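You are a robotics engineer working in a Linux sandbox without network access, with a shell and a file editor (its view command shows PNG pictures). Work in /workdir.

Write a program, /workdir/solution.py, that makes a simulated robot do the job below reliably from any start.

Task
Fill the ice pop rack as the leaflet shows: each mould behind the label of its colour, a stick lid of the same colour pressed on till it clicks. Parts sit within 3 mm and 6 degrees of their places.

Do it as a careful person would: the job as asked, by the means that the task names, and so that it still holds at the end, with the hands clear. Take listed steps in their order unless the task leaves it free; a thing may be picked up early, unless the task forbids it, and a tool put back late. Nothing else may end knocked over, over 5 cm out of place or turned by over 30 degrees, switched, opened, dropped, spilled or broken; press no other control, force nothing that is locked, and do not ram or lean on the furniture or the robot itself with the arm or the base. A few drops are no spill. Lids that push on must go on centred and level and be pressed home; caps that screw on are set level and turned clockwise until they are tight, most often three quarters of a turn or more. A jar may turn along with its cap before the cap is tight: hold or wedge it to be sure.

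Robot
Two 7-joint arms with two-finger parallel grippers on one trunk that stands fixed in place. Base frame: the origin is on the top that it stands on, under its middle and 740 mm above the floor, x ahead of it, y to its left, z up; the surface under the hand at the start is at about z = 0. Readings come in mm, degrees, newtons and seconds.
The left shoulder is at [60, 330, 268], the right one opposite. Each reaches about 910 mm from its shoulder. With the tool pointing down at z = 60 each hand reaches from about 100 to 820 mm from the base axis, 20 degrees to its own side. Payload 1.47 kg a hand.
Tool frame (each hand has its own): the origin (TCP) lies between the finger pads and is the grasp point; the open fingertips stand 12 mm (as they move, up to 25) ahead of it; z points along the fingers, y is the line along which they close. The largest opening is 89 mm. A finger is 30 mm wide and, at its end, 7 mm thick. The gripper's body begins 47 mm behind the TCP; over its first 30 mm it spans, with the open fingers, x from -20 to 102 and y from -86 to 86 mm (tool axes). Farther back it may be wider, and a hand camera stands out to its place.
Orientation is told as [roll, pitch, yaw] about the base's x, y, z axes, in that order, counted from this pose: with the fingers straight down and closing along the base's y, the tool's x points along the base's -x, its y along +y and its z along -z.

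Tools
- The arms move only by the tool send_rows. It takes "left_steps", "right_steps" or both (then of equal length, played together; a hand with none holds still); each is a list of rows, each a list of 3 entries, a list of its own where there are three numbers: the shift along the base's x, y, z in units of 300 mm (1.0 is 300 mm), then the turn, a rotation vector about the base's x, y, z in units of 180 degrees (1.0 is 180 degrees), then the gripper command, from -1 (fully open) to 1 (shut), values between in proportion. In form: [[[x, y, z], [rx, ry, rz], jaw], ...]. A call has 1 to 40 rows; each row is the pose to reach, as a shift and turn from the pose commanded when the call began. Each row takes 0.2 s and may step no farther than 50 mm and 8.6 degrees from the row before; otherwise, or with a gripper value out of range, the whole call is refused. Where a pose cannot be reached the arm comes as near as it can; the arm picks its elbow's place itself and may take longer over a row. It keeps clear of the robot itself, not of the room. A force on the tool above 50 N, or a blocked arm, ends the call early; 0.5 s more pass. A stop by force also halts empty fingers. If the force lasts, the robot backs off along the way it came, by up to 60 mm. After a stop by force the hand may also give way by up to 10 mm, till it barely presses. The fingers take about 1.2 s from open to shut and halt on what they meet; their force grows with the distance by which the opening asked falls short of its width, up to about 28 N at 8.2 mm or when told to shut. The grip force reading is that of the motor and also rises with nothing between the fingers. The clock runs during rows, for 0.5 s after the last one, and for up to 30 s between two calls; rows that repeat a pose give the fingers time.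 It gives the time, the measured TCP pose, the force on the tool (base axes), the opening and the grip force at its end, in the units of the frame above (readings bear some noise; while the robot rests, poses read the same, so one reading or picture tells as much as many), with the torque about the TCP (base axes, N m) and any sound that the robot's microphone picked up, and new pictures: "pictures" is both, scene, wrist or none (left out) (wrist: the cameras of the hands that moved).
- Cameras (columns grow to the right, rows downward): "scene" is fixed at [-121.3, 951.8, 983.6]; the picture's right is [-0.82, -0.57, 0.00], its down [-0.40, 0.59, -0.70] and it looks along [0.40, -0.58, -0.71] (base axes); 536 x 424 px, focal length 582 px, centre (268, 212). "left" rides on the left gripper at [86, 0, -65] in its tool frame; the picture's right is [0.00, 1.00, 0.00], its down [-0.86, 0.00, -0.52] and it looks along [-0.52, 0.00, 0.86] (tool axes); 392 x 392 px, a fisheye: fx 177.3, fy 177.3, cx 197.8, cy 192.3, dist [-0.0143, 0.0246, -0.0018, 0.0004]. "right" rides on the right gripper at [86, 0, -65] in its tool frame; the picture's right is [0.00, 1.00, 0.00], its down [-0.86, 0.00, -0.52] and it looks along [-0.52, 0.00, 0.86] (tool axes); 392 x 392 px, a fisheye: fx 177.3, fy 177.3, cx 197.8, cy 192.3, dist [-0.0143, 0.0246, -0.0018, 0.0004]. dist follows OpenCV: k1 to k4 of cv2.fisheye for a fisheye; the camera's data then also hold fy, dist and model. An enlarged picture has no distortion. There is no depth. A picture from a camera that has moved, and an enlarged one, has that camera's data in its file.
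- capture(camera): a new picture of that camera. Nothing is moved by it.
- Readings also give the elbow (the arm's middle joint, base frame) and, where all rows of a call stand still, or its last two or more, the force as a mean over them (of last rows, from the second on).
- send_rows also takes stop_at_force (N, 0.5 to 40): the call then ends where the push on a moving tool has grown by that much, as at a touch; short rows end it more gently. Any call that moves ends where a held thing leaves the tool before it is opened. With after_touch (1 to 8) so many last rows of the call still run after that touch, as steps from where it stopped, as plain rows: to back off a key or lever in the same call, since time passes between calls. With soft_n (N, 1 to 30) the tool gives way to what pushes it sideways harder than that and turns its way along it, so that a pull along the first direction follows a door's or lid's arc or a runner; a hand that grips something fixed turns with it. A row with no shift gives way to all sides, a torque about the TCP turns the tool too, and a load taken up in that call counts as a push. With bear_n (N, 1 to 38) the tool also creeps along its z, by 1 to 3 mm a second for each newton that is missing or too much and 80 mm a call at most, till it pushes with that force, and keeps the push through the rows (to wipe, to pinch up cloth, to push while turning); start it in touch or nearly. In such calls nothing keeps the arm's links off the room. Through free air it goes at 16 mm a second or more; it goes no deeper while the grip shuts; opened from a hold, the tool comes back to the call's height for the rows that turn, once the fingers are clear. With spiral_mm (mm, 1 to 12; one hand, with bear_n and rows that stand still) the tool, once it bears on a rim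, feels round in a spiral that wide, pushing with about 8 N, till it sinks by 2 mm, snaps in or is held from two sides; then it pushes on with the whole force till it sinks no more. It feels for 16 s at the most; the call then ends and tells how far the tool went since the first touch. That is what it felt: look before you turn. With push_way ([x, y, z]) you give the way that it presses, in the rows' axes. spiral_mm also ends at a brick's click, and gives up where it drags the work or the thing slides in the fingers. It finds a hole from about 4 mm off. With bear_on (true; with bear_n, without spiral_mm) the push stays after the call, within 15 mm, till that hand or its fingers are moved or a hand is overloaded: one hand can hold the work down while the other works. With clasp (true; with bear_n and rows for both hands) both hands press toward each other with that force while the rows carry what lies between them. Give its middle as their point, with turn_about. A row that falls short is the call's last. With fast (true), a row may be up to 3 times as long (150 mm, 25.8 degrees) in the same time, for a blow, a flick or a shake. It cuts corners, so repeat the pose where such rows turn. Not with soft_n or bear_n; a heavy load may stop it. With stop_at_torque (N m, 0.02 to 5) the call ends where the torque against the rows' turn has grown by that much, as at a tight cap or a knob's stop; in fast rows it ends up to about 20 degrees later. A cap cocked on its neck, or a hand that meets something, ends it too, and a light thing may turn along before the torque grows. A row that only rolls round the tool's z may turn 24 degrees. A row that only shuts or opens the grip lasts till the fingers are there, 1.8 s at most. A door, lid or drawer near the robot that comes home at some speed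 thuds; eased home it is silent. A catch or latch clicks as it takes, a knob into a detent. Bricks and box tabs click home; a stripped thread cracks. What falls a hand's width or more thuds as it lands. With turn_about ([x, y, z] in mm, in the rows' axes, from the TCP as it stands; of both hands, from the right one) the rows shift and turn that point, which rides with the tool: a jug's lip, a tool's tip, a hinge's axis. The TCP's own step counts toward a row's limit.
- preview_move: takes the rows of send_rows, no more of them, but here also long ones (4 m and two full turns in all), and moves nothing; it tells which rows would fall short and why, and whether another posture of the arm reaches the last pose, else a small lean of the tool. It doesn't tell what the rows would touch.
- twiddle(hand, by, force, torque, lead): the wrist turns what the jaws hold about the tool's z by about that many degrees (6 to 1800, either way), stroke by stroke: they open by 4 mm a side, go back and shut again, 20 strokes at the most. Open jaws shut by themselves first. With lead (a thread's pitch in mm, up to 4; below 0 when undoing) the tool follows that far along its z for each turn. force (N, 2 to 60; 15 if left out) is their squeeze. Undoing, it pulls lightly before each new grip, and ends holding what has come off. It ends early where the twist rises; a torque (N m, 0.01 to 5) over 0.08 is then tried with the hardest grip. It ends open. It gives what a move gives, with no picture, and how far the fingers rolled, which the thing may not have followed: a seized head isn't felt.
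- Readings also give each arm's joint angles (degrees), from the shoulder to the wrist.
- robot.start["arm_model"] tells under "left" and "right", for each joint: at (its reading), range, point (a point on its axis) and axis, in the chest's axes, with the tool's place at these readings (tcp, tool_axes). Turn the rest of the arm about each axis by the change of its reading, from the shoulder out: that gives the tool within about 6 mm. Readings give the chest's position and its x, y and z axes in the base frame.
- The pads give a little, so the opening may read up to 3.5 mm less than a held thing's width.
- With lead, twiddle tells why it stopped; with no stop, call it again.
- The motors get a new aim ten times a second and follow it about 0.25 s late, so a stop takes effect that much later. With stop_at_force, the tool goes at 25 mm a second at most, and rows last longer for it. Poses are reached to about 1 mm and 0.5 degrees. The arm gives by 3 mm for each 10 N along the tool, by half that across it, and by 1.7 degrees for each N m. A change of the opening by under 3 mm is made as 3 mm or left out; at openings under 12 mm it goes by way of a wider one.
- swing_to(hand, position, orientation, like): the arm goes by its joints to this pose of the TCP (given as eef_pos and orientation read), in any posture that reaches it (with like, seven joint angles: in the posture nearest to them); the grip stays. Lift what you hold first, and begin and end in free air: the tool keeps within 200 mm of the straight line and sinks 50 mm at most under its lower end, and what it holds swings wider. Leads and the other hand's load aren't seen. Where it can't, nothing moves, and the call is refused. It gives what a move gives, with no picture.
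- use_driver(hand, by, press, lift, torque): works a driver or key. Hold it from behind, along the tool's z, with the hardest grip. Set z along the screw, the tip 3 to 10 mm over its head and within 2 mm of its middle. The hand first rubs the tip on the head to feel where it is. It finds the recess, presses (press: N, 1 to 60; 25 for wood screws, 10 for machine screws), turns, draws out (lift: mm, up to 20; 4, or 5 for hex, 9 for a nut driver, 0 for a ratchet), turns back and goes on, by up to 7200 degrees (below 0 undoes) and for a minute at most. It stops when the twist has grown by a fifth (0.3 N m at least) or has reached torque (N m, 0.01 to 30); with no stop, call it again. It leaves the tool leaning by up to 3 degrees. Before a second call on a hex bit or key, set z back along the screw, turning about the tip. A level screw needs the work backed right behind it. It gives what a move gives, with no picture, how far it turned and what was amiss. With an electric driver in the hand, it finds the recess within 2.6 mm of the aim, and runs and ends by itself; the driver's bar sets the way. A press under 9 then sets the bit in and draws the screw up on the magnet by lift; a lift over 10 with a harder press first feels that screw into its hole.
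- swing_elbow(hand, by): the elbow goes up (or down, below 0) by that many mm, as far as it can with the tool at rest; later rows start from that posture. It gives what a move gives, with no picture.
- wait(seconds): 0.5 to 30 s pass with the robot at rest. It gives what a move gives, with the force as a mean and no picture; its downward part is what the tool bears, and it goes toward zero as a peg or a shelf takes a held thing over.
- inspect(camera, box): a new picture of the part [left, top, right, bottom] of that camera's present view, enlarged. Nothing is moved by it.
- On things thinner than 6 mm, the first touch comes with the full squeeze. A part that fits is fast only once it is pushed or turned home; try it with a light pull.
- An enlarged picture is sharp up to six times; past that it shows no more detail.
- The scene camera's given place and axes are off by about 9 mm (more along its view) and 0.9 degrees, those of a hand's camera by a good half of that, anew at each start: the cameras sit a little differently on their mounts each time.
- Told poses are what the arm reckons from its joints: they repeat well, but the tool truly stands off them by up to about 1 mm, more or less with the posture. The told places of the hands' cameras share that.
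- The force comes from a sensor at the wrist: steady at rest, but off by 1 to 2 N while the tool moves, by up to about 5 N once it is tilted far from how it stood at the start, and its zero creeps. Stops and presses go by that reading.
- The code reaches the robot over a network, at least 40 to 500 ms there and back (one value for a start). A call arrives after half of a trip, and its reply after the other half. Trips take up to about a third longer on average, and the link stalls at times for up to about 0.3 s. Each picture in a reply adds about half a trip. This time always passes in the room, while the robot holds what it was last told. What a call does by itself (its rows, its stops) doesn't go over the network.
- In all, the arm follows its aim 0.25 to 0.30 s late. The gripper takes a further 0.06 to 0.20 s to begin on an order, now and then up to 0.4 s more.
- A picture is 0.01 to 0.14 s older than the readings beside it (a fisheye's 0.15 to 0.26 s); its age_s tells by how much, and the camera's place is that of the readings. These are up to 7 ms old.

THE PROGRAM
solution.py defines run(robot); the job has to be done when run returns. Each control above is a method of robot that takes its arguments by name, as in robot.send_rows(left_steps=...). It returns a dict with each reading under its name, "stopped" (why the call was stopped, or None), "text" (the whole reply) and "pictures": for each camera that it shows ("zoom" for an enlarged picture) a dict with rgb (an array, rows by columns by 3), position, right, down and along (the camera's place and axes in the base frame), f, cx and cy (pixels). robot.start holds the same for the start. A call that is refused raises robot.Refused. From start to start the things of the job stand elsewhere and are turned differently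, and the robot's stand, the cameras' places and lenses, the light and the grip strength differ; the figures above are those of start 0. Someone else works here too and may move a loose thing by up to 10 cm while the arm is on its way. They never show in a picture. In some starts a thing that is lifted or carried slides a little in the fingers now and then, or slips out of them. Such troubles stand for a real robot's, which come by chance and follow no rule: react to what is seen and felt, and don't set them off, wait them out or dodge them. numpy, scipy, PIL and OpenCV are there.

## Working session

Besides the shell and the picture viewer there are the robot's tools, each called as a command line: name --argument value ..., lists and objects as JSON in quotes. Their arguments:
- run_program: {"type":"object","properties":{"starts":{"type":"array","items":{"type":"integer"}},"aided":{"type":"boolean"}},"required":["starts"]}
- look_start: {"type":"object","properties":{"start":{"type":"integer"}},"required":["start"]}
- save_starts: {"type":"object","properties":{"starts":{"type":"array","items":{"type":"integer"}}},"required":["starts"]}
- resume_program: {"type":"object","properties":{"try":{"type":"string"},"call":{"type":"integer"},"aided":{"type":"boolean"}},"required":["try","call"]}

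Start 0 reads:
clock: 0.0
left_eef_pos: [457.0, 422.5, 275.7]
left_orientation: [0.0, 0.0, 0.0]
left_wrist_force: [0.0, 0.0, 0.0]
left_wrist_torque: [0.0, 0.0, 0.0]
left_finger_gap: 88.8
left_finger_force: 0.2
left_joint angles: [-55.9, -17.5, 38.0, 122.9, 11.2, 71.4, 157.3]
left_elbow: [58.8, 272.1, 560.0]
right_eef_pos: [388.7, -46.7, 283.1]
right_orientation: [0.0, 0.0, 0.1]
right_wrist_force: [0.0, 0.0, 0.0]
right_wrist_torque: [0.0, 0.0, 0.0]
right_finger_gap: 88.8
right_finger_force: 0.2
right_joint angles: [35.5, -8.6, 4.9, 117.1, 0.8, 71.4, -140.0]
right_elbow: [64.1, -321.9, 566.0]
chest position: [-0.0, 0.1, 268.0]
chest axes: [[1.0, 0.0004, 0.0], [-0.0004, 1.0, 0.0], [0.0, 0.0, 1.0]]
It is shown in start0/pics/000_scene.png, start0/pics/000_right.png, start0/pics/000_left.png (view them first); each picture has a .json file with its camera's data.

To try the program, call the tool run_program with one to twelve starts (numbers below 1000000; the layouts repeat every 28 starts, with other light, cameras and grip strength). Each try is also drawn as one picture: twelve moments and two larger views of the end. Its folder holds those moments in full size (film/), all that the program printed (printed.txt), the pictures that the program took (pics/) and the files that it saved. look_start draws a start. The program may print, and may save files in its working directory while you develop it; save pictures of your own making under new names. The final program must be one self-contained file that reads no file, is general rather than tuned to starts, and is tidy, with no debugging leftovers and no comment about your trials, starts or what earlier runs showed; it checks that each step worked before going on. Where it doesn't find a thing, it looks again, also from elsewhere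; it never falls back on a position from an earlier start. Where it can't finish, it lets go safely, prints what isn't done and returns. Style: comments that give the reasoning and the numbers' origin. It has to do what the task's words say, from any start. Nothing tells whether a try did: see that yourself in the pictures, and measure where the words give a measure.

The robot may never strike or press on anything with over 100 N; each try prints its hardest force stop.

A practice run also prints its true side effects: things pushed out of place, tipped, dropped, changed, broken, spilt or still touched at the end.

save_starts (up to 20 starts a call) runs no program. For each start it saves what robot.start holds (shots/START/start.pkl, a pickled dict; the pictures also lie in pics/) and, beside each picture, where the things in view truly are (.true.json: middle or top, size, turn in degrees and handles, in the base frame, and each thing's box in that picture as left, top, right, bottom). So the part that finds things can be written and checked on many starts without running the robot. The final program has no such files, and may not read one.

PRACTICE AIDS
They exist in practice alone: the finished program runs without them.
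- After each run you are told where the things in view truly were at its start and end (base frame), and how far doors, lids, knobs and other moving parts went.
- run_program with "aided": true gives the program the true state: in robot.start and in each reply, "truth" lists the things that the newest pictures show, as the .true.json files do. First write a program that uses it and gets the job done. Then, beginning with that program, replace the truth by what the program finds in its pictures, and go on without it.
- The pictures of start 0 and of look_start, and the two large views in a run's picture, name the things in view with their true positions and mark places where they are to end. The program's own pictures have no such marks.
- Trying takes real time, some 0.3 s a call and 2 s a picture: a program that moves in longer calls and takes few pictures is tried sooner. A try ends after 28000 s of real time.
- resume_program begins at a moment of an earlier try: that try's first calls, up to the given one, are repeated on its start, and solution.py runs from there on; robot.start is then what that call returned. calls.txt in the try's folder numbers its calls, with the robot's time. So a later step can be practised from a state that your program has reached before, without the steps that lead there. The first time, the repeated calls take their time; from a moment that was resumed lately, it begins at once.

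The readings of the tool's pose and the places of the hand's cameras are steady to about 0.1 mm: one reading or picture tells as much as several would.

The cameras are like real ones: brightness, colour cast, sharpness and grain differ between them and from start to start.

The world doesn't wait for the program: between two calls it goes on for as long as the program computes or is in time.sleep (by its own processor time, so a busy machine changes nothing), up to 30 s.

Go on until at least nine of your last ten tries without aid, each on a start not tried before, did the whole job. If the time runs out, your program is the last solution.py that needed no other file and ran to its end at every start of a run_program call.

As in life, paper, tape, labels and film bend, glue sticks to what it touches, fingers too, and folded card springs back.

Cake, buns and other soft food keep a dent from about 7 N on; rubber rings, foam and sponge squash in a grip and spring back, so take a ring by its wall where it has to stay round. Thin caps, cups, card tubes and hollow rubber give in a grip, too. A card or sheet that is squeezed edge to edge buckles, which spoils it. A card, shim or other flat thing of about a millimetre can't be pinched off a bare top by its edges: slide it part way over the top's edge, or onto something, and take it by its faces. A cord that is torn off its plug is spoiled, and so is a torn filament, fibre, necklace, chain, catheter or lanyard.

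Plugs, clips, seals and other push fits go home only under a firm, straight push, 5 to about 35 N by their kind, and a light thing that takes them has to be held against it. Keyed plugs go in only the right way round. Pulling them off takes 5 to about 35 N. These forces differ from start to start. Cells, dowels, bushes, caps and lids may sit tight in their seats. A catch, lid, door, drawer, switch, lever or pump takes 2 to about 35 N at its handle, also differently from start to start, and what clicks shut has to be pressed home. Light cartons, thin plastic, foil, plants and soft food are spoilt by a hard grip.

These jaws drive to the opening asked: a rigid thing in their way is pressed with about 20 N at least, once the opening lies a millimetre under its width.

```bash
cd /workdir; ls -laR . | head -50; cat start0/pics/*.json; nproc; python3 -c "import cv2, numpy, scipy; print(cv2.__version__, numpy.__version__, scipy.__version__)"
```

```text
.:
total 16
drwxr-xr-x  4 agent agent 4096 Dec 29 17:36 .
drwxr-xr-x 22 root  root  4096 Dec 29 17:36 ..
drwxr-xr-x  2 agent agent 4096 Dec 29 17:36 pics
drwxr-xr-x  3 agent agent 4096 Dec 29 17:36 start0

./pics:
total 8
drwxr-xr-x 2 agent agent 4096 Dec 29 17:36 .
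drwxr-xr-x 4 agent agent 4096 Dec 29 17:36 ..

./start0:
total 12
drwxr-xr-x 3 agent agent 4096 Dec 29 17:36 .
drwxr-xr-x 4 agent agent 4096 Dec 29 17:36 ..
drwxr-xr-x 2 agent agent 4096 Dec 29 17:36 pics

./start0/pics:
total 836
drwxr-xr-x 2 agent agent   4096 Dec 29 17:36 .
drwxr-xr-x 3 agent agent   4096 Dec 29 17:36 ..
-rw-r--r-- 1 agent agent    268 Jan  1  1970 000_left.json
-rw-r--r-- 1 agent agent 214921 Jan  1  1970 000_left.png
-rw-r--r-- 1 agent agent    268 Jan  1  1970 000_right.json
-rw-r--r-- 1 agent agent 244636 Jan  1  1970 000_right.png
-rw-r--r-- 1 agent agent    196 Jan  1  1970 000_scene.json
-rw-r--r-- 1 agent agent 371854 Jan  1  1970 000_scene.png
{"position": [370.2, 422.4, 341.0], "right": [-0.0017, 1.0, 0.0001], "down": [0.8562, 0.0014, 0.5166], "along": [0.5166, 0.001, -0.8562], "f": 177.3, "cx": 197.8, "cy": 192.3, "fy": 177.3, "dist": [-0.0143, 0.0246, -0.0018, 0.0004], "model": "fisheye", "age_s": 0.207}{"position": [301.3, -47.9, 347.6], "right": [-0.0028, 1.0, 0.001], "down": [0.8557, 0.0019, 0.5175], "along": [0.5175, 0.0023, -0.8557], "f": 177.3, "cx": 197.8, "cy": 192.3, "fy": 177.3, "dist": [-0.0143, 0.0246, -0.0018, 0.0004], "model": "fisheye", "age_s": 0.182}{"position": [-121.3, 951.8, 983.6], "right": [-0.8239, -0.5668, 0.0], "down": [-0.4039, 0.5871, -0.7016], "along": [0.3977, -0.578, -0.7126], "f": 582.5, "cx": 268.0, "cy": 212.0, "age_s": 0.028}2
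4.12.0 2.3.5 1.16.1
```

View /workdir/start0/pics/000_scene.png

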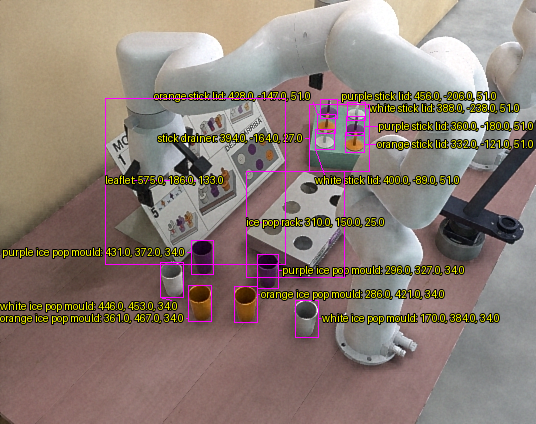

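View /workdir/start0/pics/000_right.png

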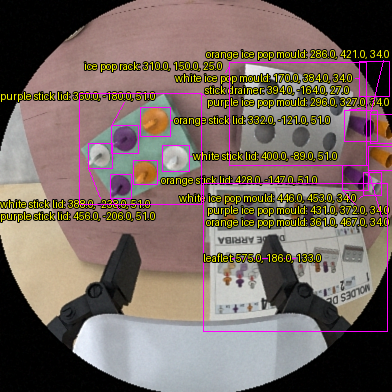

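View /workdir/start0/pics/000_left.png

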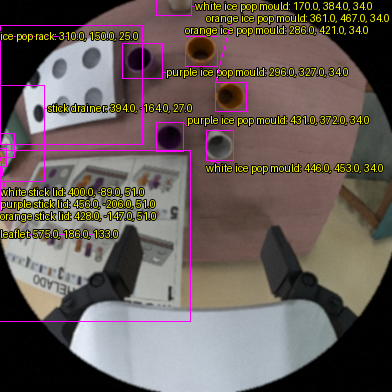

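save_starts --starts '[0,1,2,3,4,5,6,7,8,9,10,11,12,13,14,15,16,17,18,19]'

```text
shots/0: start.pkl, pics/000_scene.true.json, pics/000_right.true.json, pics/000_left.true.json
shots/1: start.pkl, pics/000_scene.true.json, pics/000_right.true.json, pics/000_left.true.json
shots/2: start.pkl, pics/000_scene.true.json, pics/000_right.true.json, pics/000_left.true.json
shots/3: start.pkl, pics/000_scene.true.json, pics/000_right.true.json, pics/000_left.true.json
shots/4: start.pkl, pics/000_scene.true.json, pics/000_right.true.json, pics/000_left.true.json
shots/5: start.pkl, pics/000_scene.true.json, pics/000_right.true.json, pics/000_left.true.json
shots/6: start.pkl, pics/000_scene.true.json, pics/000_right.true.json, pics/000_left.true.json
shots/7: start.pkl, pics/000_scene.true.json, pics/000_right.true.json, pics/000_left.true.json
shots/8: start.pkl, pics/000_scene.true.json, pics/000_right.true.json, pics/000_left.true.json
shots/9: start.pkl, pics/000_scene.true.json, pics/000_right.true.json, pics/000_left.true.json
shots/10: start.pkl, pics/000_scene.true.json, pics/000_right.true.json, pics/000_left.true.json
shots/11: start.pkl, pics/000_scene.true.json, pics/000_right.true.json, pics/000_left.true.json
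shots/12: start.pkl, pics/000_scene.true.json, pics/000_right.true.json, pics/000_left.true.json
shots/13: start.pkl, pics/000_scene.true.json, pics/000_right.true.json, pics/000_left.true.json
shots/14: start.pkl, pics/000_scene.true.json, pics/000_right.true.json, pics/000_left.true.json
shots/15: start.pkl, pics/000_scene.true.json, pics/000_right.true.json, pics/000_left.true.json
shots/16: start.pkl, pics/000_scene.true.json, pics/000_right.true.json, pics/000_left.true.json
shots/17: start.pkl, pics/000_scene.true.json, pics/000_right.true.json, pics/000_left.true.json
shots/18: start.pkl, pics/000_scene.true.json, pics/000_right.true.json, pics/000_left.true.json
shots/19: start.pkl, pics/000_scene.true.json, pics/000_right.true.json, pics/000_left.true.json
```

save_starts --starts '[20,21,22,23,24,25,26,27]'

```text
shots/20: start.pkl, pics/000_scene.true.json, pics/000_right.true.json, pics/000_left.true.json
shots/21: start.pkl, pics/000_scene.true.json, pics/000_right.true.json, pics/000_left.true.json
shots/22: start.pkl, pics/000_scene.true.json, pics/000_right.true.json, pics/000_left.true.json
shots/23: start.pkl, pics/000_scene.true.json, pics/000_right.true.json, pics/000_left.true.json
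shots/24: start.pkl, pics/000_scene.true.json, pics/000_right.true.json, pics/000_left.true.json
shots/25: start.pkl, pics/000_scene.true.json, pics/000_right.true.json, pics/000_left.true.json
shots/26: start.pkl, pics/000_scene.true.json, pics/000_right.true.json, pics/000_left.true.json
shots/27: start.pkl, pics/000_scene.true.json, pics/000_right.true.json, pics/000_left.true.json
```

```bash
cd /workdir; ls -R shots/0; cat shots/0/pics/000_scene.true.json; echo; python3 -c "
import pickle
d=pickle.load(open('shots/0/start.pkl','rb'))
for k,v in d.items():
    if k=='pictures':
        for c,p in v.items(): print(c,{a:(b.shape if a=='rgb' else b) for a,b in p.items()})
    else: print(k,':',v)
"
```

```text
shots/0:
pics
start.pkl

shots/0/pics:
000_left.json
000_left.png
000_left.true.json
000_right.json
000_right.png
000_right.true.json
000_scene.json
000_scene.png
000_scene.true.json
{"time_s": 0.0, "things": [{"name": "white ice pop mould", "centre": [446.0, 453.0, 34.0], "size": [44.0, 44.0, 68.0], "yaw": -86.0, "tilt": 0, "foot_top_z": [0.0, 68.0], "box": [160, 262, 183, 297]}, {"name": "white ice pop mould", "centre": [170.0, 384.0, 34.0], "size": [44.0, 44.0, 68.0], "yaw": -80.0, "tilt": 0, "foot_top_z": [0.0, 68.0], "box": [295, 300, 318, 337]}, {"name": "purple ice pop mould", "centre": [296.0, 327.0, 34.0], "size": [44.0, 44.0, 68.0], "yaw": -2.0, "tilt": 0, "foot_top_z": [0.0, 68.0], "box": [257, 254, 278, 288]}, {"name": "purple ice pop mould", "centre": [431.0, 372.0, 34.0], "size": [44.0, 44.0, 68.0], "yaw": -82.0, "tilt": 0, "foot_top_z": [0.0, 68.0], "box": [191, 240, 213, 274]}, {"name": "orange ice pop mould", "centre": [286.0, 421.0, 34.0], "size": [44.0, 44.0, 68.0], "yaw": -53.0, "tilt": 0, "foot_top_z": [0.0, 68.0], "box": [234, 286, 257, 322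]}, {"name": "orange ice pop mould", "centre": [361.0, 467.0, 34.0], "size": [44.0, 44.0, 68.0], "yaw": -97.0, "tilt": 0, "foot_top_z": [0.0, 68.0], "box": [188, 285, 211, 321]}, {"name": "white stick lid", "centre": [388.0, -238.0, 51.0], "size": [47.0, 47.0, 87.0], "yaw": -65.0, "tilt": 0, "foot_top_z": [7.0, 94.0], "box": [347, 102, 365, 120]}, {"name": "white stick lid", "centre": [400.0, -89.0, 51.0], "size": [47.0, 47.0, 87.0], "yaw": -65.0, "tilt": 0, "foot_top_z": [7.0, 94.0], "box": [315, 129, 334, 149]}, {"name": "purple stick lid", "centre": [456.0, -206.0, 51.0], "size": [47.0, 47.0, 87.0], "yaw": -65.0, "tilt": 0, "foot_top_z": [7.0, 94.0], "box": [320, 99, 337, 118]}, {"name": "purple stick lid", "centre": [360.0, -180.0, 51.0], "size": [47.0, 47.0, 87.0], "yaw": -65.0, "tilt": 0, "foot_top_z": [7.0, 94.0], "box": [346, 116, 364, 135]}, {"name": "orange stick lid", "centre": [332.0, -121.0, 51.0], "size": [47.0, 47.0, 87.0], "yaw": -65.0, "tilt": 0, "foot_top_z": [7.0, 94.0], "box": [345, 132, 364, 152]}, {"name": "orange stick lid", "centre": [428.0, -147.0, 51.0], "size": [47.0, 47.0, 87.0], "yaw": -65.0, "tilt": 0, "foot_top_z": [7.0, 94.0], "box": [317, 114, 335, 133]}, {"name": "stick drainer", "centre": [394.0, -164.0, 27.0], "size": [200.0, 144.0, 54.0], "yaw": -65.0, "tilt": 0, "foot_top_z": [0.0, 54.0], "box": [309, 104, 369, 171]}, {"name": "leaflet", "centre": [575.0, 186.0, 133.0], "size": [420.0, 193.0, 265.0], "yaw": -91.0, "tilt": 0, "foot_top_z": [0.0, 265.0], "box": [105, 98, 285, 264]}, {"name": "ice pop rack", "centre": [310.0, 150.0, 25.0], "size": [244.0, 160.0, 49.0], "yaw": -90.0, "tilt": 0, "foot_top_z": [0.0, 49.0], "box": [246, 171, 344, 277]}]}
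stopped : None
text : clock: 0.0
left_eef_pos: [457.0, 422.5, 275.7]
left_orientation: [0.0, 0.0, 0.0]
left_wrist_force: [0.0, 0.0, 0.0]
left_wrist_torque: [0.0, 0.0, 0.0]
left_finger_gap: 88.8
left_finger_force: 0.2
left_joint angles: [-55.9, -17.5, 38.0, 122.9, 11.2, 71.4, 157.3]
left_elbow: [58.8, 272.1, 560.0]
right_eef_pos: [388.7, -46.7, 283.1]
right_orientation: [0.0, 0.0, 0.1]
right_wrist_force: [0.0, 0.0, 0.0]
right_wrist_torque: [0.0, 0.0, 0.0]
right_finger_gap: 88.8
right_finger_force: 0.2
right_joint angles: [35.5, -8.6, 4.9, 117.1, 0.8, 71.4, -140.0]
right_elbow: [64.1, -321.9, 566.0]
chest position: [-0.0, 0.1, 268.0]
chest axes: [[1.0, 0.0004, 0.0], [-0.0004, 1.0, 0.0], [0.0, 0.0, 1.0]]
clock : 0.0
left_eef_pos : [457.0, 422.5, 275.7]
left_orientation : [0.0, 0.0, 0.0]
left_wrist_force : [0.0, 0.0, 0.0]
left_wrist_torque : [0.0, 0.0, 0.0]
left_finger_gap : 88.8
left_finger_force : 0.2
left_joint angles : [-55.9, -17.5, 38.0, 122.9, 11.2, 71.4, 157.3]
left_elbow : [58.8, 272.1, 560.0]
right_eef_pos : [388.7, -46.7, 283.1]
right_orientation : [0.0, 0.0, 0.1]
right_wrist_force : [0.0, 0.0, 0.0]
right_wrist_torque : [0.0, 0.0, 0.0]
right_finger_gap : 88.8
right_finger_force : 0.2
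right_joint angles : [35.5, -8.6, 4.9, 117.1, 0.8, 71.4, -140.0]
right_elbow : [64.1, -321.9, 566.0]
chest position : [-0.0, 0.1, 268.0]
chest axes : [[1.0, 0.0004, 0.0], [-0.0004, 1.0, 0.0], [0.0, 0.0, 1.0]]
scene {'position': array([-121.3,  951.8,  983.6]), 'right': array([-0.8239, -0.5668,  0.    ]), 'down': array([-0.4039,  0.5871, -0.7016]), 'along': array([ 0.3977, -0.578 , -0.7126]), 'f': 582.5, 'cx': 268.0, 'cy': 212.0, 'age_s': 0.028, 'rgb': (424, 536, 3)}
right {'position': array([301.3, -47.9, 347.6]), 'right': array([-0.0028,  1.    ,  0.001 ]), 'down': array([0.8557, 0.0019, 0.5175]), 'along': array([ 0.5175,  0.0023, -0.8557]), 'f': 177.3, 'cx': 197.8, 'cy': 192.3, 'fy': 177.3, 'dist': array([-0.0143,  0.0246, -0.0018,  0.0004]), 'model': 'fisheye', 'age_s': 0.182, 'rgb': (392, 392, 3)}
left {'position': array([370.2, 422.4, 341. ]), 'right': array([-1.7e-03,  1.0e+00,  1.0e-04]), 'down': array([0.8562, 0.0014, 0.5166]), 'along': array([ 0.5166,  0.001 , -0.8562]), 'f': 177.3, 'cx': 197.8, 'cy': 192.3, 'fy': 177.3, 'dist': array([-0.0143,  0.0246, -0.0018,  0.0004]), 'model': 'fisheye', 'age_s': 0.207, 'rgb': (392, 392, 3)}
arm_model : {'left': {'at': [-55.85, -17.45, 38.01, 122.85, 11.23, 71.42, 157.25], 'range': [[-175.0, 175.0], [-116.0, 118.0], [-175.0, 175.0], [-3.0, 181.0], [-175.0, 175.0], [-95.0, 178.0], [-175.0, 175.0]], 'point': [[60.0, 330.0, 0.0], [60.0, 330.0, 0.0], [10.7, 257.3, 279.5], [59.6, 271.8, 292.0], [387.1, 392.9, 254.8], [387.1, 392.9, 254.8], [457.1, 422.3, 157.7]], 'axis': [[0.0, 0.0, -1.0], [-0.8276, 0.5613, 0.0], [0.1684, 0.2482, -0.954], [-0.3224, 0.9284, 0.1847], [-0.8739, -0.3669, 0.319], [-0.3871, 0.922, 0.0001], [0.0004, 0.0001, 1.0]], 'slides': [False, False, False, False, False, False, False], 'tcp': [457.1, 422.3, 7.9],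 'tool_axes': [[-1.0, -0.0004, 0.0004], [-0.0004, 1.0, -0.0001], [-0.0004, -0.0001, -1.0]]}, 'right': {'at': [35.53, -8.55, 4.88, 117.13, 0.77, 71.35, -139.95], 'range': [[-175.0, 175.0], [-116.0, 118.0], [-175.0, 175.0], [-3.0, 181.0], [-175.0, 175.0], [-95.0, 178.0], [-175.0, 175.0]], 'point': [[60.0, -330.0, 0.0], [60.0, -330.0, 0.0], [24.5, -355.3, 289.8], [64.0, -321.6, 297.6], [330.5, -95.7, 261.7], [330.5, -95.7, 261.7], [388.7, -46.7, 164.8]], 'axis': [[0.0, 0.0, 1.0], [-0.5812, 0.8138, 0.0], [-0.121, -0.0864, 0.9889], [-0.6476, 0.7619, -0.0127], [0.7247, 0.6107, -0.319], [-0.6444, 0.7647, 0.0], [0.0006, 0.0006, -1.0]], 'slides': [False, False, False, False, False, False, False], 'tcp': [388.8, -46.6, 15.0], 'tool_axes': [[-1.0, -0.0012, -0.0006], [-0.0012, 1.0, 0.0006], [0.0006, 0.0006, -1.0]]}}
```

```bash
cd /workdir; mkdir -p dev; cat > dev/mont.py <<'E'
import pickle,sys,numpy as np,cv2
from PIL import Image
def load(s): return pickle.load(open(f'/workdir/shots/{s}/start.pkl','rb'))
if __name__=='__main__':
  for g in range(0,28,4):
    rows=[]
    for s in range(g,g+4):
        d=load(s);p=d['pictures']
        ims=[np.pad(p[c]['rgb'],((0,424-p[c]['rgb'].shape[0]),(0,0),(0,0))) for c in ['scene','right','left'] if c in p]
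        r=np.hstack(ims).copy(); cv2.putText(r,str(s),(5,25),0,1,(255,255,0),2)
        rows.append(r)
    Image.fromarray(np.vstack(rows)).save(f'/workdir/dev/m{g}.png')
E
python3 dev/mont.py; python3 - <<'E'
import json,pickle
for s in range(28):
    th={}
    for c in ['scene','left','right']:
        for t in json.load(open(f'/workdir/shots/{s}/pics/000_{c}.true.json'))['things']:
            th[(t['name'],tuple(t['centre']))]=t
    d=pickle.load(open(f'/workdir/shots/{s}/start.pkl','rb'))
    print('==',s,d['left_eef_pos'],d['right_eef_pos'],d['chest position'],d['pictures']['scene']['position'])
    for t in th.values():
        if 'mould' in t['name'] or 'lid' in t['name']: continue
        print('   ',t['name'],t['centre'],t['size'],t['yaw'],t['tilt'])
    print('   ',[(t['name'].split()[0],*map(int,t['centre'][:2])) for t in th.values() if 'mould' in t['name']],{tuple(t['size']) for t in th.values() if 'mould' in t['name']})
    print('   ',[(t['name'].split()[0],*map(int,t['centre'][:2])) for t in th.values() if 'lid' in t['name']],{(tuple(t['size']),tuple(t['foot_top_z'])) for t in th.values() if 'lid' in t['name']})
E
```

```text
== 0 [457.0, 422.5, 275.7] [388.7, -46.7, 283.1] [-0.0, 0.1, 268.0] [-121.3  951.8  983.6]
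    stick drainer [394.0, -164.0, 27.0] [200.0, 144.0, 54.0] -65.0 0
    leaflet [575.0, 186.0, 133.0] [420.0, 193.0, 265.0] -91.0 0
    ice pop rack [310.0, 150.0, 25.0] [244.0, 160.0, 49.0] -90.0 0
    [('white', 446, 453), ('white', 170, 384), ('purple', 296, 327), ('purple', 431, 372), ('orange', 286, 421), ('orange', 361, 467)] {(44.0, 44.0, 68.0)}
    [('white', 388, -238), ('white', 400, -89), ('purple', 456, -206), ('purple', 360, -180), ('orange', 332, -121), ('orange', 428, -147)] {((47.0, 47.0, 87.0), (7.0, 94.0))}
== 1 [366.9, 136.5, 324.3] [348.2, -178.7, 328.7] [-0.0, 0.1, 267.9] [  42.3 -141.3 1006.4]
    stick drainer [326.0, -300.0, 27.0] [200.0, 144.0, 54.0] -88.0 0
    ice pop rack [310.0, 0.0, 25.0] [244.0, 160.0, 49.0] -90.0 0
    leaflet [567.0, -10.0, 133.0] [420.0, 193.0, 265.0] -94.0 0
    [('white', 441, 277), ('white', 170, 291), ('purple', 305, 191), ('purple', 412, 164), ('orange', 246, 289), ('orange', 316, 285)] {(44.0, 44.0, 68.0)}
    [('white', 291, -366), ('white', 360, -233), ('purple', 366, -363), ('purple', 288, -301), ('orange', 285, -236), ('orange', 363, -298)] {((47.0, 47.0, 87.0), (7.0, 94.0))}
== 2 [437.2, 151.7, 295.6] [422.9, -187.6, 300.2] [0.0, 0.1, 268.0] [ 57.3 738.3 670.8]
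    stick drainer [283.0, -250.0, 27.0] [200.0, 144.0, 54.0] -93.0 0
    ice pop rack [310.0, 0.0, 25.0] [244.0, 160.0, 49.0] -90.0 0
    leaflet [673.0, 8.0, 133.0] [420.0, 193.0, 265.0] -100.0 0
    [('white', 424, 280), ('white', 217, 347), ('purple', 279, 187), ('purple', 361, 170), ('orange', 189, 236), ('orange', 287, 384)] {(44.0, 44.0, 68.0)}
    [('white', 243, -313), ('white', 324, -187), ('purple', 318, -317), ('purple', 246, -248), ('orange', 249, -183), ('orange', 321, -252)] {((47.0, 47.0, 87.0), (7.0, 94.0))}
== 3 [409.1, 297.1, 320.4] [385.5, -68.2, 287.3] [-0.2, -0.0, 267.9] [   2.7  176.5 1099.7]
    stick drainer [211.0, -151.0, 27.0] [200.0, 144.0, 54.0] -101.0 0
    ice pop rack [310.0, 100.0, 25.0] [244.0, 160.0, 49.0] -90.0 0
    leaflet [696.0, 89.0, 133.0] [420.0, 193.0, 265.0] -88.0 0
    [('white', 490, 369), ('white', 175, 395), ('purple', 171, 240), ('purple', 443, 235), ('orange', 391, 305), ('orange', 300, 478)] {(44.0, 44.0, 68.0)}
    [('white', 161, -208), ('white', 261, -95), ('purple', 235, -222), ('purple', 174, -144), ('orange', 187, -80), ('orange', 248, -159)] {((47.0, 47.0, 87.0), (7.0, 94.0))}
== 4 [413.6, 297.1, 258.1] [379.4, -96.6, 362.9] [0.0, -0.1, 267.9] [  20.4  -69.6 1085.6]
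    ice pop rack [310.0, 100.0, 25.0] [244.0, 160.0, 49.0] -90.0 0
    stick drainer [226.0, -203.0, 27.0] [200.0, 144.0, 54.0] -86.0 0
    leaflet [612.0, 23.0, 133.0] [420.0, 193.0, 265.0] -88.0 0
    [('white', 412, 365), ('white', 215, 355), ('purple', 287, 265), ('purple', 412, 285), ('orange', 301, 334), ('orange', 415, 470)] {(44.0, 44.0, 68.0)}
    [('white', 194, -271), ('white', 258, -135), ('purple', 268, -265), ('purple', 188, -206), ('orange', 183, -141), ('orange', 263, -200)] {((47.0, 47.0, 87.0), (7.0, 94.0))}
== 5 [389.0, 47.4, 295.7] [449.6, -339.1, 289.0] [0.0, 0.0, 267.9] [ 41.4 666.5 646.2]
    stick drainer [321.0, -341.0, 27.0] [200.0, 144.0, 54.0] -112.0 0
    leaflet [549.0, -61.0, 133.0] [420.0, 193.0, 265.0] -92.0 0
    ice pop rack [260.0, -50.0, 25.0] [244.0, 160.0, 49.0] -90.0 0
    [('white', 395, 251), ('white', 244, 308), ('purple', 200, 147), ('purple', 341, 116), ('orange', 222, 220), ('orange', 305, 213)] {(44.0, 44.0, 68.0)}
    [('white', 262, -387), ('white', 380, -295), ('purple', 331, -415), ('purple', 286, -327), ('orange', 310, -267), ('orange', 355, -355)] {((47.0, 47.0, 87.0), (7.0, 94.0))}
== 6 [387.2, 57.0, 315.8] [384.9, -257.5, 324.0] [0.1, -0.0, 268.0] [  42.2  -45.2 1087.5]
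    stick drainer [350.0, -323.0, 27.0] [200.0, 144.0, 54.0] -101.0 0
    ice pop rack [310.0, -50.0, 25.0] [244.0, 160.0, 49.0] -90.0 0
    leaflet [605.0, -61.0, 133.0] [420.0, 193.0, 265.0] -75.0 0
    [('white', 458, 226), ('white', 268, 353), ('purple', 186, 52), ('purple', 308, 139), ('orange', 244, 239), ('orange', 366, 268)] {(44.0, 44.0, 68.0)}
    [('white', 300, -379), ('white', 399, -266), ('purple', 374, -394), ('purple', 313, -315), ('orange', 326, -251), ('orange', 386, -330)] {((47.0, 47.0, 87.0), (7.0, 94.0))}
== 7 [432.7, 163.7, 289.6] [323.8, -219.4, 366.0] [-0.1, -0.0, 268.1] [ -47.5  -66.2 1048.2]
    leaflet [528.0, 95.0, 133.0] [420.0, 193.0, 265.0] -89.0 0
    ice pop rack [310.0, 0.0, 25.0] [244.0, 160.0, 49.0] -90.0 0
    stick drainer [406.0, -294.0, 27.0] [200.0, 144.0, 54.0] -76.0 0
    [('white', 353, 283), ('white', 282, 393), ('purple', 205, 208), ('purple', 279, 178), ('orange', 199, 289), ('orange', 442, 362)] {(44.0, 44.0, 68.0)}
    [('white', 386, -366), ('white', 426, -221), ('purple', 459, -347), ('purple', 370, -303), ('orange', 354, -240), ('orange', 442, -284)] {((47.0, 47.0, 87.0), (7.0, 94.0))}
== 8 [462.5, -3.1, 343.8] [382.2, -355.5, 306.7] [-0.1, -0.2, 267.9] [-140.6 -948.2 1016.7]
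    stick drainer [230.0, -338.0, 27.0] [200.0, 144.0, 54.0] -105.0 0
    leaflet [684.0, 12.0, 133.0] [420.0, 193.0, 265.0] -88.0 0
    ice pop rack [310.0, -50.0, 25.0] [244.0, 160.0, 49.0] -90.0 0
    [('white', 439, 178), ('white', 143, 263), ('purple', 246, 166), ('purple', 434, 88), ('orange', 320, 201), ('orange', 267, 284)] {(44.0, 44.0, 68.0)}
    [('white', 176, -391), ('white', 283, -286), ('purple', 249, -411), ('purple', 193, -328), ('orange', 211, -266), ('orange', 266, -348)] {((47.0, 47.0, 87.0), (7.0, 94.0))}
== 9 [418.1, 199.3, 267.7] [447.6, -118.3, 277.3] [0.0, 0.0, 268.1] [-23.9 114.9 993.4]
    stick drainer [352.0, -174.0, 27.0] [200.0, 144.0, 54.0] -81.0 0
    ice pop rack [310.0, 100.0, 25.0] [244.0, 160.0, 49.0] -90.0 0
    leaflet [627.0, 120.0, 133.0] [420.0, 193.0, 265.0] -90.0 0
    [('white', 488, 283), ('white', 187, 400), ('purple', 219, 265), ('purple', 418, 292), ('orange', 391, 384), ('orange', 290, 434)] {(44.0, 44.0, 68.0)}
    [('white', 325, -244), ('white', 379, -103), ('purple', 399, -232), ('purple', 315, -179), ('orange', 305, -115), ('orange', 389, -168)] {((47.0, 47.0, 87.0), (7.0, 94.0))}
== 10 [378.7, 99.6, 313.0] [384.5, -258.0, 329.7] [0.1, -0.2, 268.1] [-91.9   3.2 776.1]
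    leaflet [536.0, -21.0, 133.0] [420.0, 193.0, 265.0] -89.0 0
    ice pop rack [310.0, 0.0, 25.0] [244.0, 160.0, 49.0] -90.0 0
    stick drainer [249.0, -277.0, 27.0] [200.0, 144.0, 54.0] -91.0 0
    [('white', 372, 272), ('white', 294, 395), ('purple', 155, 109), ('purple', 384, 176), ('orange', 238, 317), ('orange', 390, 376)] {(44.0, 44.0, 68.0)}
    [('white', 210, -341), ('white', 288, -212), ('purple', 285, -342), ('purple', 212, -276), ('orange', 213, -211), ('orange', 287, -277)] {((47.0, 47.0, 87.0), (7.0, 94.0))}
== 11 [366.2, 136.6, 345.0] [343.0, -189.5, 362.4] [0.1, -0.0, 268.1] [  33.9  185.1 1029.8]
    leaflet [564.0, 114.0, 133.0] [420.0, 193.0, 265.0] -88.0 0
    stick drainer [252.0, -283.0, 27.0] [200.0, 144.0, 54.0] -65.0 0
    ice pop rack [310.0, 0.0, 25.0] [244.0, 160.0, 49.0] -90.0 0
    [('white', 366, 290), ('white', 210, 304), ('purple', 154, 161), ('purple', 407, 209), ('orange', 311, 178), ('orange', 287, 351)] {(44.0, 44.0, 68.0)}
    [('white', 246, -358), ('white', 258, -209), ('purple', 313, -326), ('purple', 218, -299), ('orange', 190, -241), ('orange', 286, -267)] {((47.0, 47.0, 87.0), (7.0, 94.0))}
== 12 [463.0, 384.9, 262.0] [446.4, -121.6, 288.6] [0.2, -0.0, 267.9] [-151.6  686.5  758.2]
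    stick drainer [428.0, -205.0, 27.0] [200.0, 144.0, 54.0] -113.0 0
    leaflet [535.0, 166.0, 133.0] [420.0, 193.0, 265.0] -87.0 0
    ice pop rack [310.0, 100.0, 25.0] [244.0, 160.0, 49.0] -90.0 0
    [('white', 383, 392), ('white', 286, 476), ('purple', 272, 296), ('purple', 340, 304), ('orange', 275, 373), ('orange', 362, 507)] {(44.0, 44.0, 68.0)}
    [('white', 368, -250), ('white', 488, -160), ('purple', 437, -279), ('purple', 393, -190), ('orange', 419, -130), ('orange', 462, -220)] {((47.0, 47.0, 87.0), (7.0, 94.0))}
== 13 [452.8, 249.3, 262.6] [422.1, -189.6, 286.4] [0.1, -0.0, 268.2] [-251.3 -284.5  744. ]
    stick drainer [302.0, -220.0, 27.0] [200.0, 144.0, 54.0] -76.0 0
    ice pop rack [310.0, 50.0, 25.0] [244.0, 160.0, 49.0] -90.0 0
    leaflet [665.0, 39.0, 133.0] [420.0, 193.0, 265.0] -104.0 0
    [('white', 438, 349), ('white', 233, 343), ('purple', 176, 244), ('purple', 297, 244), ('orange', 432, 229), ('orange', 371, 454)] {(44.0, 44.0, 68.0)}
    [('white', 282, -292), ('white', 323, -148), ('purple', 355, -274), ('purple', 266, -229), ('orange', 250, -166), ('orange', 339, -211)] {((47.0, 47.0, 87.0), (7.0, 94.0))}
== 14 [427.9, 386.1, 297.9] [462.1, -2.5, 326.6] [-0.0, 0.1, 268.1] [-134.6 -236.4  874. ]
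    leaflet [553.0, 65.0, 133.0] [420.0, 193.0, 265.0] -99.0 0
    stick drainer [252.0, -144.0, 27.0] [200.0, 144.0, 54.0] -101.0 0
    ice pop rack [260.0, 150.0, 25.0] [244.0, 160.0, 49.0] -90.0 0
    [('white', 415, 337), ('white', 166, 469), ('purple', 220, 346), ('purple', 302, 317), ('orange', 354, 419), ('orange', 422, 428)] {(44.0, 44.0, 68.0)}
    [('white', 203, -201), ('white', 301, -87), ('purple', 277, -215), ('purple', 215, -137), ('orange', 227, -73), ('orange', 289, -151)] {((47.0, 47.0, 87.0), (7.0, 94.0))}
== 15 [279.9, 664.5, 268.7] [539.5, -83.2, 361.3] [-0.1, -0.1, 267.9] [ 256.2 -775.7  494.7]
    leaflet [572.0, 141.0, 133.0] [420.0, 193.0, 265.0] -73.0 0
    stick drainer [251.0, -166.0, 27.0] [200.0, 144.0, 54.0] -67.0 0
    ice pop rack [310.0, 100.0, 25.0] [244.0, 160.0, 49.0] -90.0 0
    [('white', 348, 372), ('white', 201, 474), ('purple', 247, 309), ('purple', 328, 300), ('orange', 213, 405), ('orange', 295, 475)] {(44.0, 44.0, 68.0)}
    [('white', 242, -240), ('white', 261, -91), ('purple', 311, -211), ('purple', 217, -180), ('orange', 192, -120), ('orange', 286, -151)] {((47.0, 47.0, 87.0), (7.0, 94.0))}
== 16 [424.8, 183.2, 288.2] [344.6, -186.1, 347.4] [-0.3, -0.0, 268.1] [151.9 759.7 697.8]
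    ice pop rack [310.0, 50.0, 25.0] [244.0, 160.0, 49.0] -90.0 0
    stick drainer [254.0, -255.0, 27.0] [200.0, 144.0, 54.0] -53.0 0
    leaflet [679.0, 18.0, 133.0] [420.0, 193.0, 265.0] -94.0 0
    [('white', 475, 246), ('white', 302, 410), ('purple', 215, 251), ('purple', 367, 298), ('orange', 305, 297), ('orange', 402, 396)] {(44.0, 44.0, 68.0)}
    [('white', 263, -329), ('white', 244, -180), ('purple', 323, -284), ('purple', 224, -277), ('orange', 184, -226), ('orange', 283, -232)] {((47.0, 47.0, 87.0), (7.0, 94.0))}
== 17 [386.0, 350.5, 300.0] [461.8, -30.5, 355.6] [0.0, -0.2, 268.0] [-241.1 -164.4  903. ]
    leaflet [537.0, 122.0, 133.0] [420.0, 193.0, 265.0] -103.0 0
    ice pop rack [260.0, 100.0, 25.0] [244.0, 160.0, 49.0] -90.0 0
    [('white', 350, 373), ('white', 171, 413), ('purple', 251, 269), ('purple', 348, 282), ('orange', 153, 263), ('orange', 264, 491)] {(44.0, 44.0, 68.0)}
    [('white', 109, -211), ('white', 201, -93), ('purple', 183, -221), ('purple', 118, -147), ('orange', 127, -82), ('orange', 192, -157)] {((47.0, 47.0, 87.0), (7.0, 94.0))}
== 18 [413.1, 208.1, 310.8] [376.2, -108.5, 293.8] [-0.0, -0.1, 267.9] [-100.7  474.8  903.9]
    stick drainer [256.0, -226.0, 27.0] [200.0, 144.0, 54.0] -121.0 0
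    leaflet [600.0, 53.0, 133.0] [420.0, 193.0, 265.0] -86.0 0
    ice pop rack [260.0, 50.0, 25.0] [244.0, 160.0, 49.0] -90.0 0
    [('white', 404, 251), ('white', 244, 414), ('purple', 112, 121), ('purple', 248, 242), ('orange', 164, 233), ('orange', 331, 378)] {(44.0, 44.0, 68.0)}
    [('white', 191, -263), ('white', 322, -190), ('purple', 255, -301), ('purple', 224, -207), ('orange', 258, -151), ('orange', 289, -246)] {((47.0, 47.0, 87.0), (7.0, 94.0))}
== 19 [434.9, 158.0, 294.3] [333.6, -204.9, 357.5] [0.1, 0.0, 267.9] [ 151.1 -796.3  715.9]
    leaflet [654.0, 75.0, 133.0] [420.0, 193.0, 265.0] -86.0 0
    ice pop rack [310.0, 0.0, 25.0] [244.0, 160.0, 49.0] -90.0 0
    stick drainer [247.0, -326.0, 27.0] [200.0, 144.0, 54.0] -100.0 0
    [('white', 442, 292), ('white', 197, 324), ('purple', 180, 147), ('purple', 326, 208), ('orange', 254, 215), ('orange', 333, 356)] {(44.0, 44.0, 68.0)}
    [('white', 199, -384), ('white', 295, -268), ('purple', 273, -396), ('purple', 210, -320), ('orange', 221, -255), ('orange', 284, -332)] {((47.0, 47.0, 87.0), (7.0, 94.0))}
== 20 [380.8, 90.2, 356.6] [422.5, -188.1, 296.2] [-0.1, 0.0, 268.0] [234.6 780.5 618.2]
    stick drainer [337.0, -264.0, 27.0] [200.0, 144.0, 54.0] -64.0 0
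    leaflet [626.0, 1.0, 133.0] [420.0, 193.0, 265.0] -110.0 0
    ice pop rack [310.0, 0.0, 25.0] [244.0, 160.0, 49.0] -90.0 0
    [('white', 377, 285), ('white', 196, 256), ('purple', 222, 180), ('purple', 348, 200), ('orange', 294, 325), ('orange', 307, 402)] {(44.0, 44.0, 68.0)}
    [('white', 331, -339), ('white', 342, -190), ('purple', 398, -307), ('purple', 303, -281), ('orange', 275, -222), ('orange', 370, -248)] {((47.0, 47.0, 87.0), (7.0, 94.0))}
== 21 [437.0, 152.8, 297.3] [398.7, -235.1, 272.3] [0.0, 0.0, 267.8] [-151.4 -431.8  813.5]
    stick drainer [278.0, -280.0, 27.0] [200.0, 144.0, 54.0] -90.0 0
    leaflet [553.0, -117.0, 133.0] [420.0, 193.0, 265.0] -101.0 0
    ice pop rack [310.0, 0.0, 25.0] [244.0, 160.0, 49.0] -90.0 0
    [('white', 466, 165), ('white', 158, 245), ('purple', 275, 201), ('purple', 368, 248), ('orange', 240, 297), ('orange', 240, 403)] {(44.0, 44.0, 68.0)}
    [('white', 241, -346), ('white', 315, -215), ('purple', 316, -345), ('purple', 241, -281), ('orange', 240, -216), ('orange', 316, -280)] {((47.0, 47.0, 87.0), (7.0, 94.0))}
== 22 [319.5, 29.4, 365.8] [458.9, -333.9, 287.4] [0.0, -0.1, 267.9] [ -42.1   -5.6 1020.8]
    stick drainer [245.0, -300.0, 27.0] [200.0, 144.0, 54.0] -87.0 0
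    leaflet [491.0, 3.0, 133.0] [420.0, 193.0, 265.0] -99.0 0
    ice pop rack [260.0, -50.0, 25.0] [244.0, 160.0, 49.0] -90.0 0
    [('white', 319, 219), ('white', 211, 347), ('purple', 135, 161), ('purple', 247, 138), ('orange', 167, 261), ('orange', 352, 311)] {(44.0, 44.0, 68.0)}
    [('white', 211, -367), ('white', 279, -234), ('purple', 286, -363), ('purple', 207, -302), ('orange', 204, -238), ('orange', 282, -298)] {((47.0, 47.0, 87.0), (7.0, 94.0))}
== 23 [428.3, 175.4, 307.3] [409.0, -217.3, 328.6] [-0.1, 0.1, 267.9] [-1093.7 -1895.3  1520.6]
    stick drainer [399.0, -272.0, 27.0] [200.0, 144.0, 54.0] -73.0 0
    ice pop rack [310.0, 0.0, 25.0] [244.0, 160.0, 49.0] -90.0 0
    leaflet [656.0, -116.0, 133.0] [420.0, 193.0, 265.0] -88.0 0
    [('white', 475, 238), ('white', 275, 396), ('purple', 239, 162), ('purple', 333, 189), ('orange', 230, 285), ('orange', 403, 314)] {(44.0, 44.0, 68.0)}
    [('white', 382, -346), ('white', 415, -199), ('purple', 454, -323), ('purple', 363, -284), ('orange', 344, -222), ('orange', 435, -261)] {((47.0, 47.0, 87.0), (7.0, 94.0))}
== 24 [401.8, 229.5, 323.0] [436.2, -154.9, 290.6] [-0.0, 0.0, 268.2] [   76.6 -1041.7   823.5]
    stick drainer [261.0, -224.0, 27.0] [200.0, 144.0, 54.0] -58.0 0
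    leaflet [630.0, 168.0, 133.0] [420.0, 193.0, 265.0] -77.0 0
    ice pop rack [310.0, 100.0, 25.0] [244.0, 160.0, 49.0] -90.0 0
    [('white', 443, 270), ('white', 189, 376), ('purple', 285, 302), ('purple', 365, 293), ('orange', 186, 295), ('orange', 312, 504)] {(44.0, 44.0, 68.0)}
    [('white', 264, -299), ('white', 259, -149), ('purple', 328, -259), ('purple', 230, -244), ('orange', 195, -189), ('orange', 293, -204)] {((47.0, 47.0, 87.0), (7.0, 94.0))}
== 25 [422.2, 191.1, 295.0] [433.8, -330.1, 294.6] [0.0, 0.0, 268.0] [ -13.6 -486.3  890.2]
    stick drainer [257.0, -283.0, 27.0] [200.0, 144.0, 54.0] -120.0 0
    leaflet [674.0, 102.0, 133.0] [420.0, 193.0, 265.0] -95.0 0
    ice pop rack [310.0, 0.0, 25.0] [244.0, 160.0, 49.0] -90.0 0
    [('white', 450, 294), ('white', 276, 400), ('purple', 231, 197), ('purple', 446, 172), ('orange', 308, 248), ('orange', 462, 374)] {(44.0, 44.0, 68.0)}
    [('white', 192, -321), ('white', 322, -246), ('purple', 257, -358), ('purple', 225, -264), ('orange', 258, -208), ('orange', 290, -302)] {((47.0, 47.0, 87.0), (7.0, 94.0))}
== 26 [437.8, 151.2, 279.1] [405.9, -222.0, 299.1] [0.1, -0.3, 267.9] [-109.1 -451.4  845.7]
    leaflet [593.0, 70.0, 133.0] [420.0, 193.0, 265.0] -87.0 0
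    stick drainer [289.0, -260.0, 27.0] [200.0, 144.0, 54.0] -107.0 0
    ice pop rack [310.0, 0.0, 25.0] [244.0, 160.0, 49.0] -90.0 0
    [('white', 401, 265), ('white', 298, 347), ('purple', 254, 177), ('purple', 377, 191), ('orange', 145, 209), ('orange', 406, 329)] {(44.0, 44.0, 68.0)}
    [('white', 234, -311), ('white', 344, -209), ('purple', 305, -333), ('purple', 253, -249), ('orange', 272, -187), ('orange', 325, -271)] {((47.0, 47.0, 87.0), (7.0, 94.0))}
== 27 [343.7, 187.5, 348.8] [448.1, -115.6, 258.9] [0.1, 0.0, 267.9] [  18.3 -963.6  844.6]
    stick drainer [246.0, -162.0, 27.0] [200.0, 144.0, 54.0] -87.0 0
    ice pop rack [310.0, 100.0, 25.0] [244.0, 160.0, 49.0] -90.0 0
    leaflet [672.0, 201.0, 133.0] [420.0, 193.0, 265.0] -83.0 0
    [('white', 463, 272), ('white', 176, 368), ('purple', 244, 296), ('purple', 365, 275), ('orange', 385, 351), ('orange', 391, 483)] {(44.0, 44.0, 68.0)}
    [('white', 212, -228), ('white', 281, -95), ('purple', 287, -225), ('purple', 209, -163), ('orange', 206, -98), ('orange', 284, -160)] {((47.0, 47.0, 87.0), (7.0, 94.0))}
```

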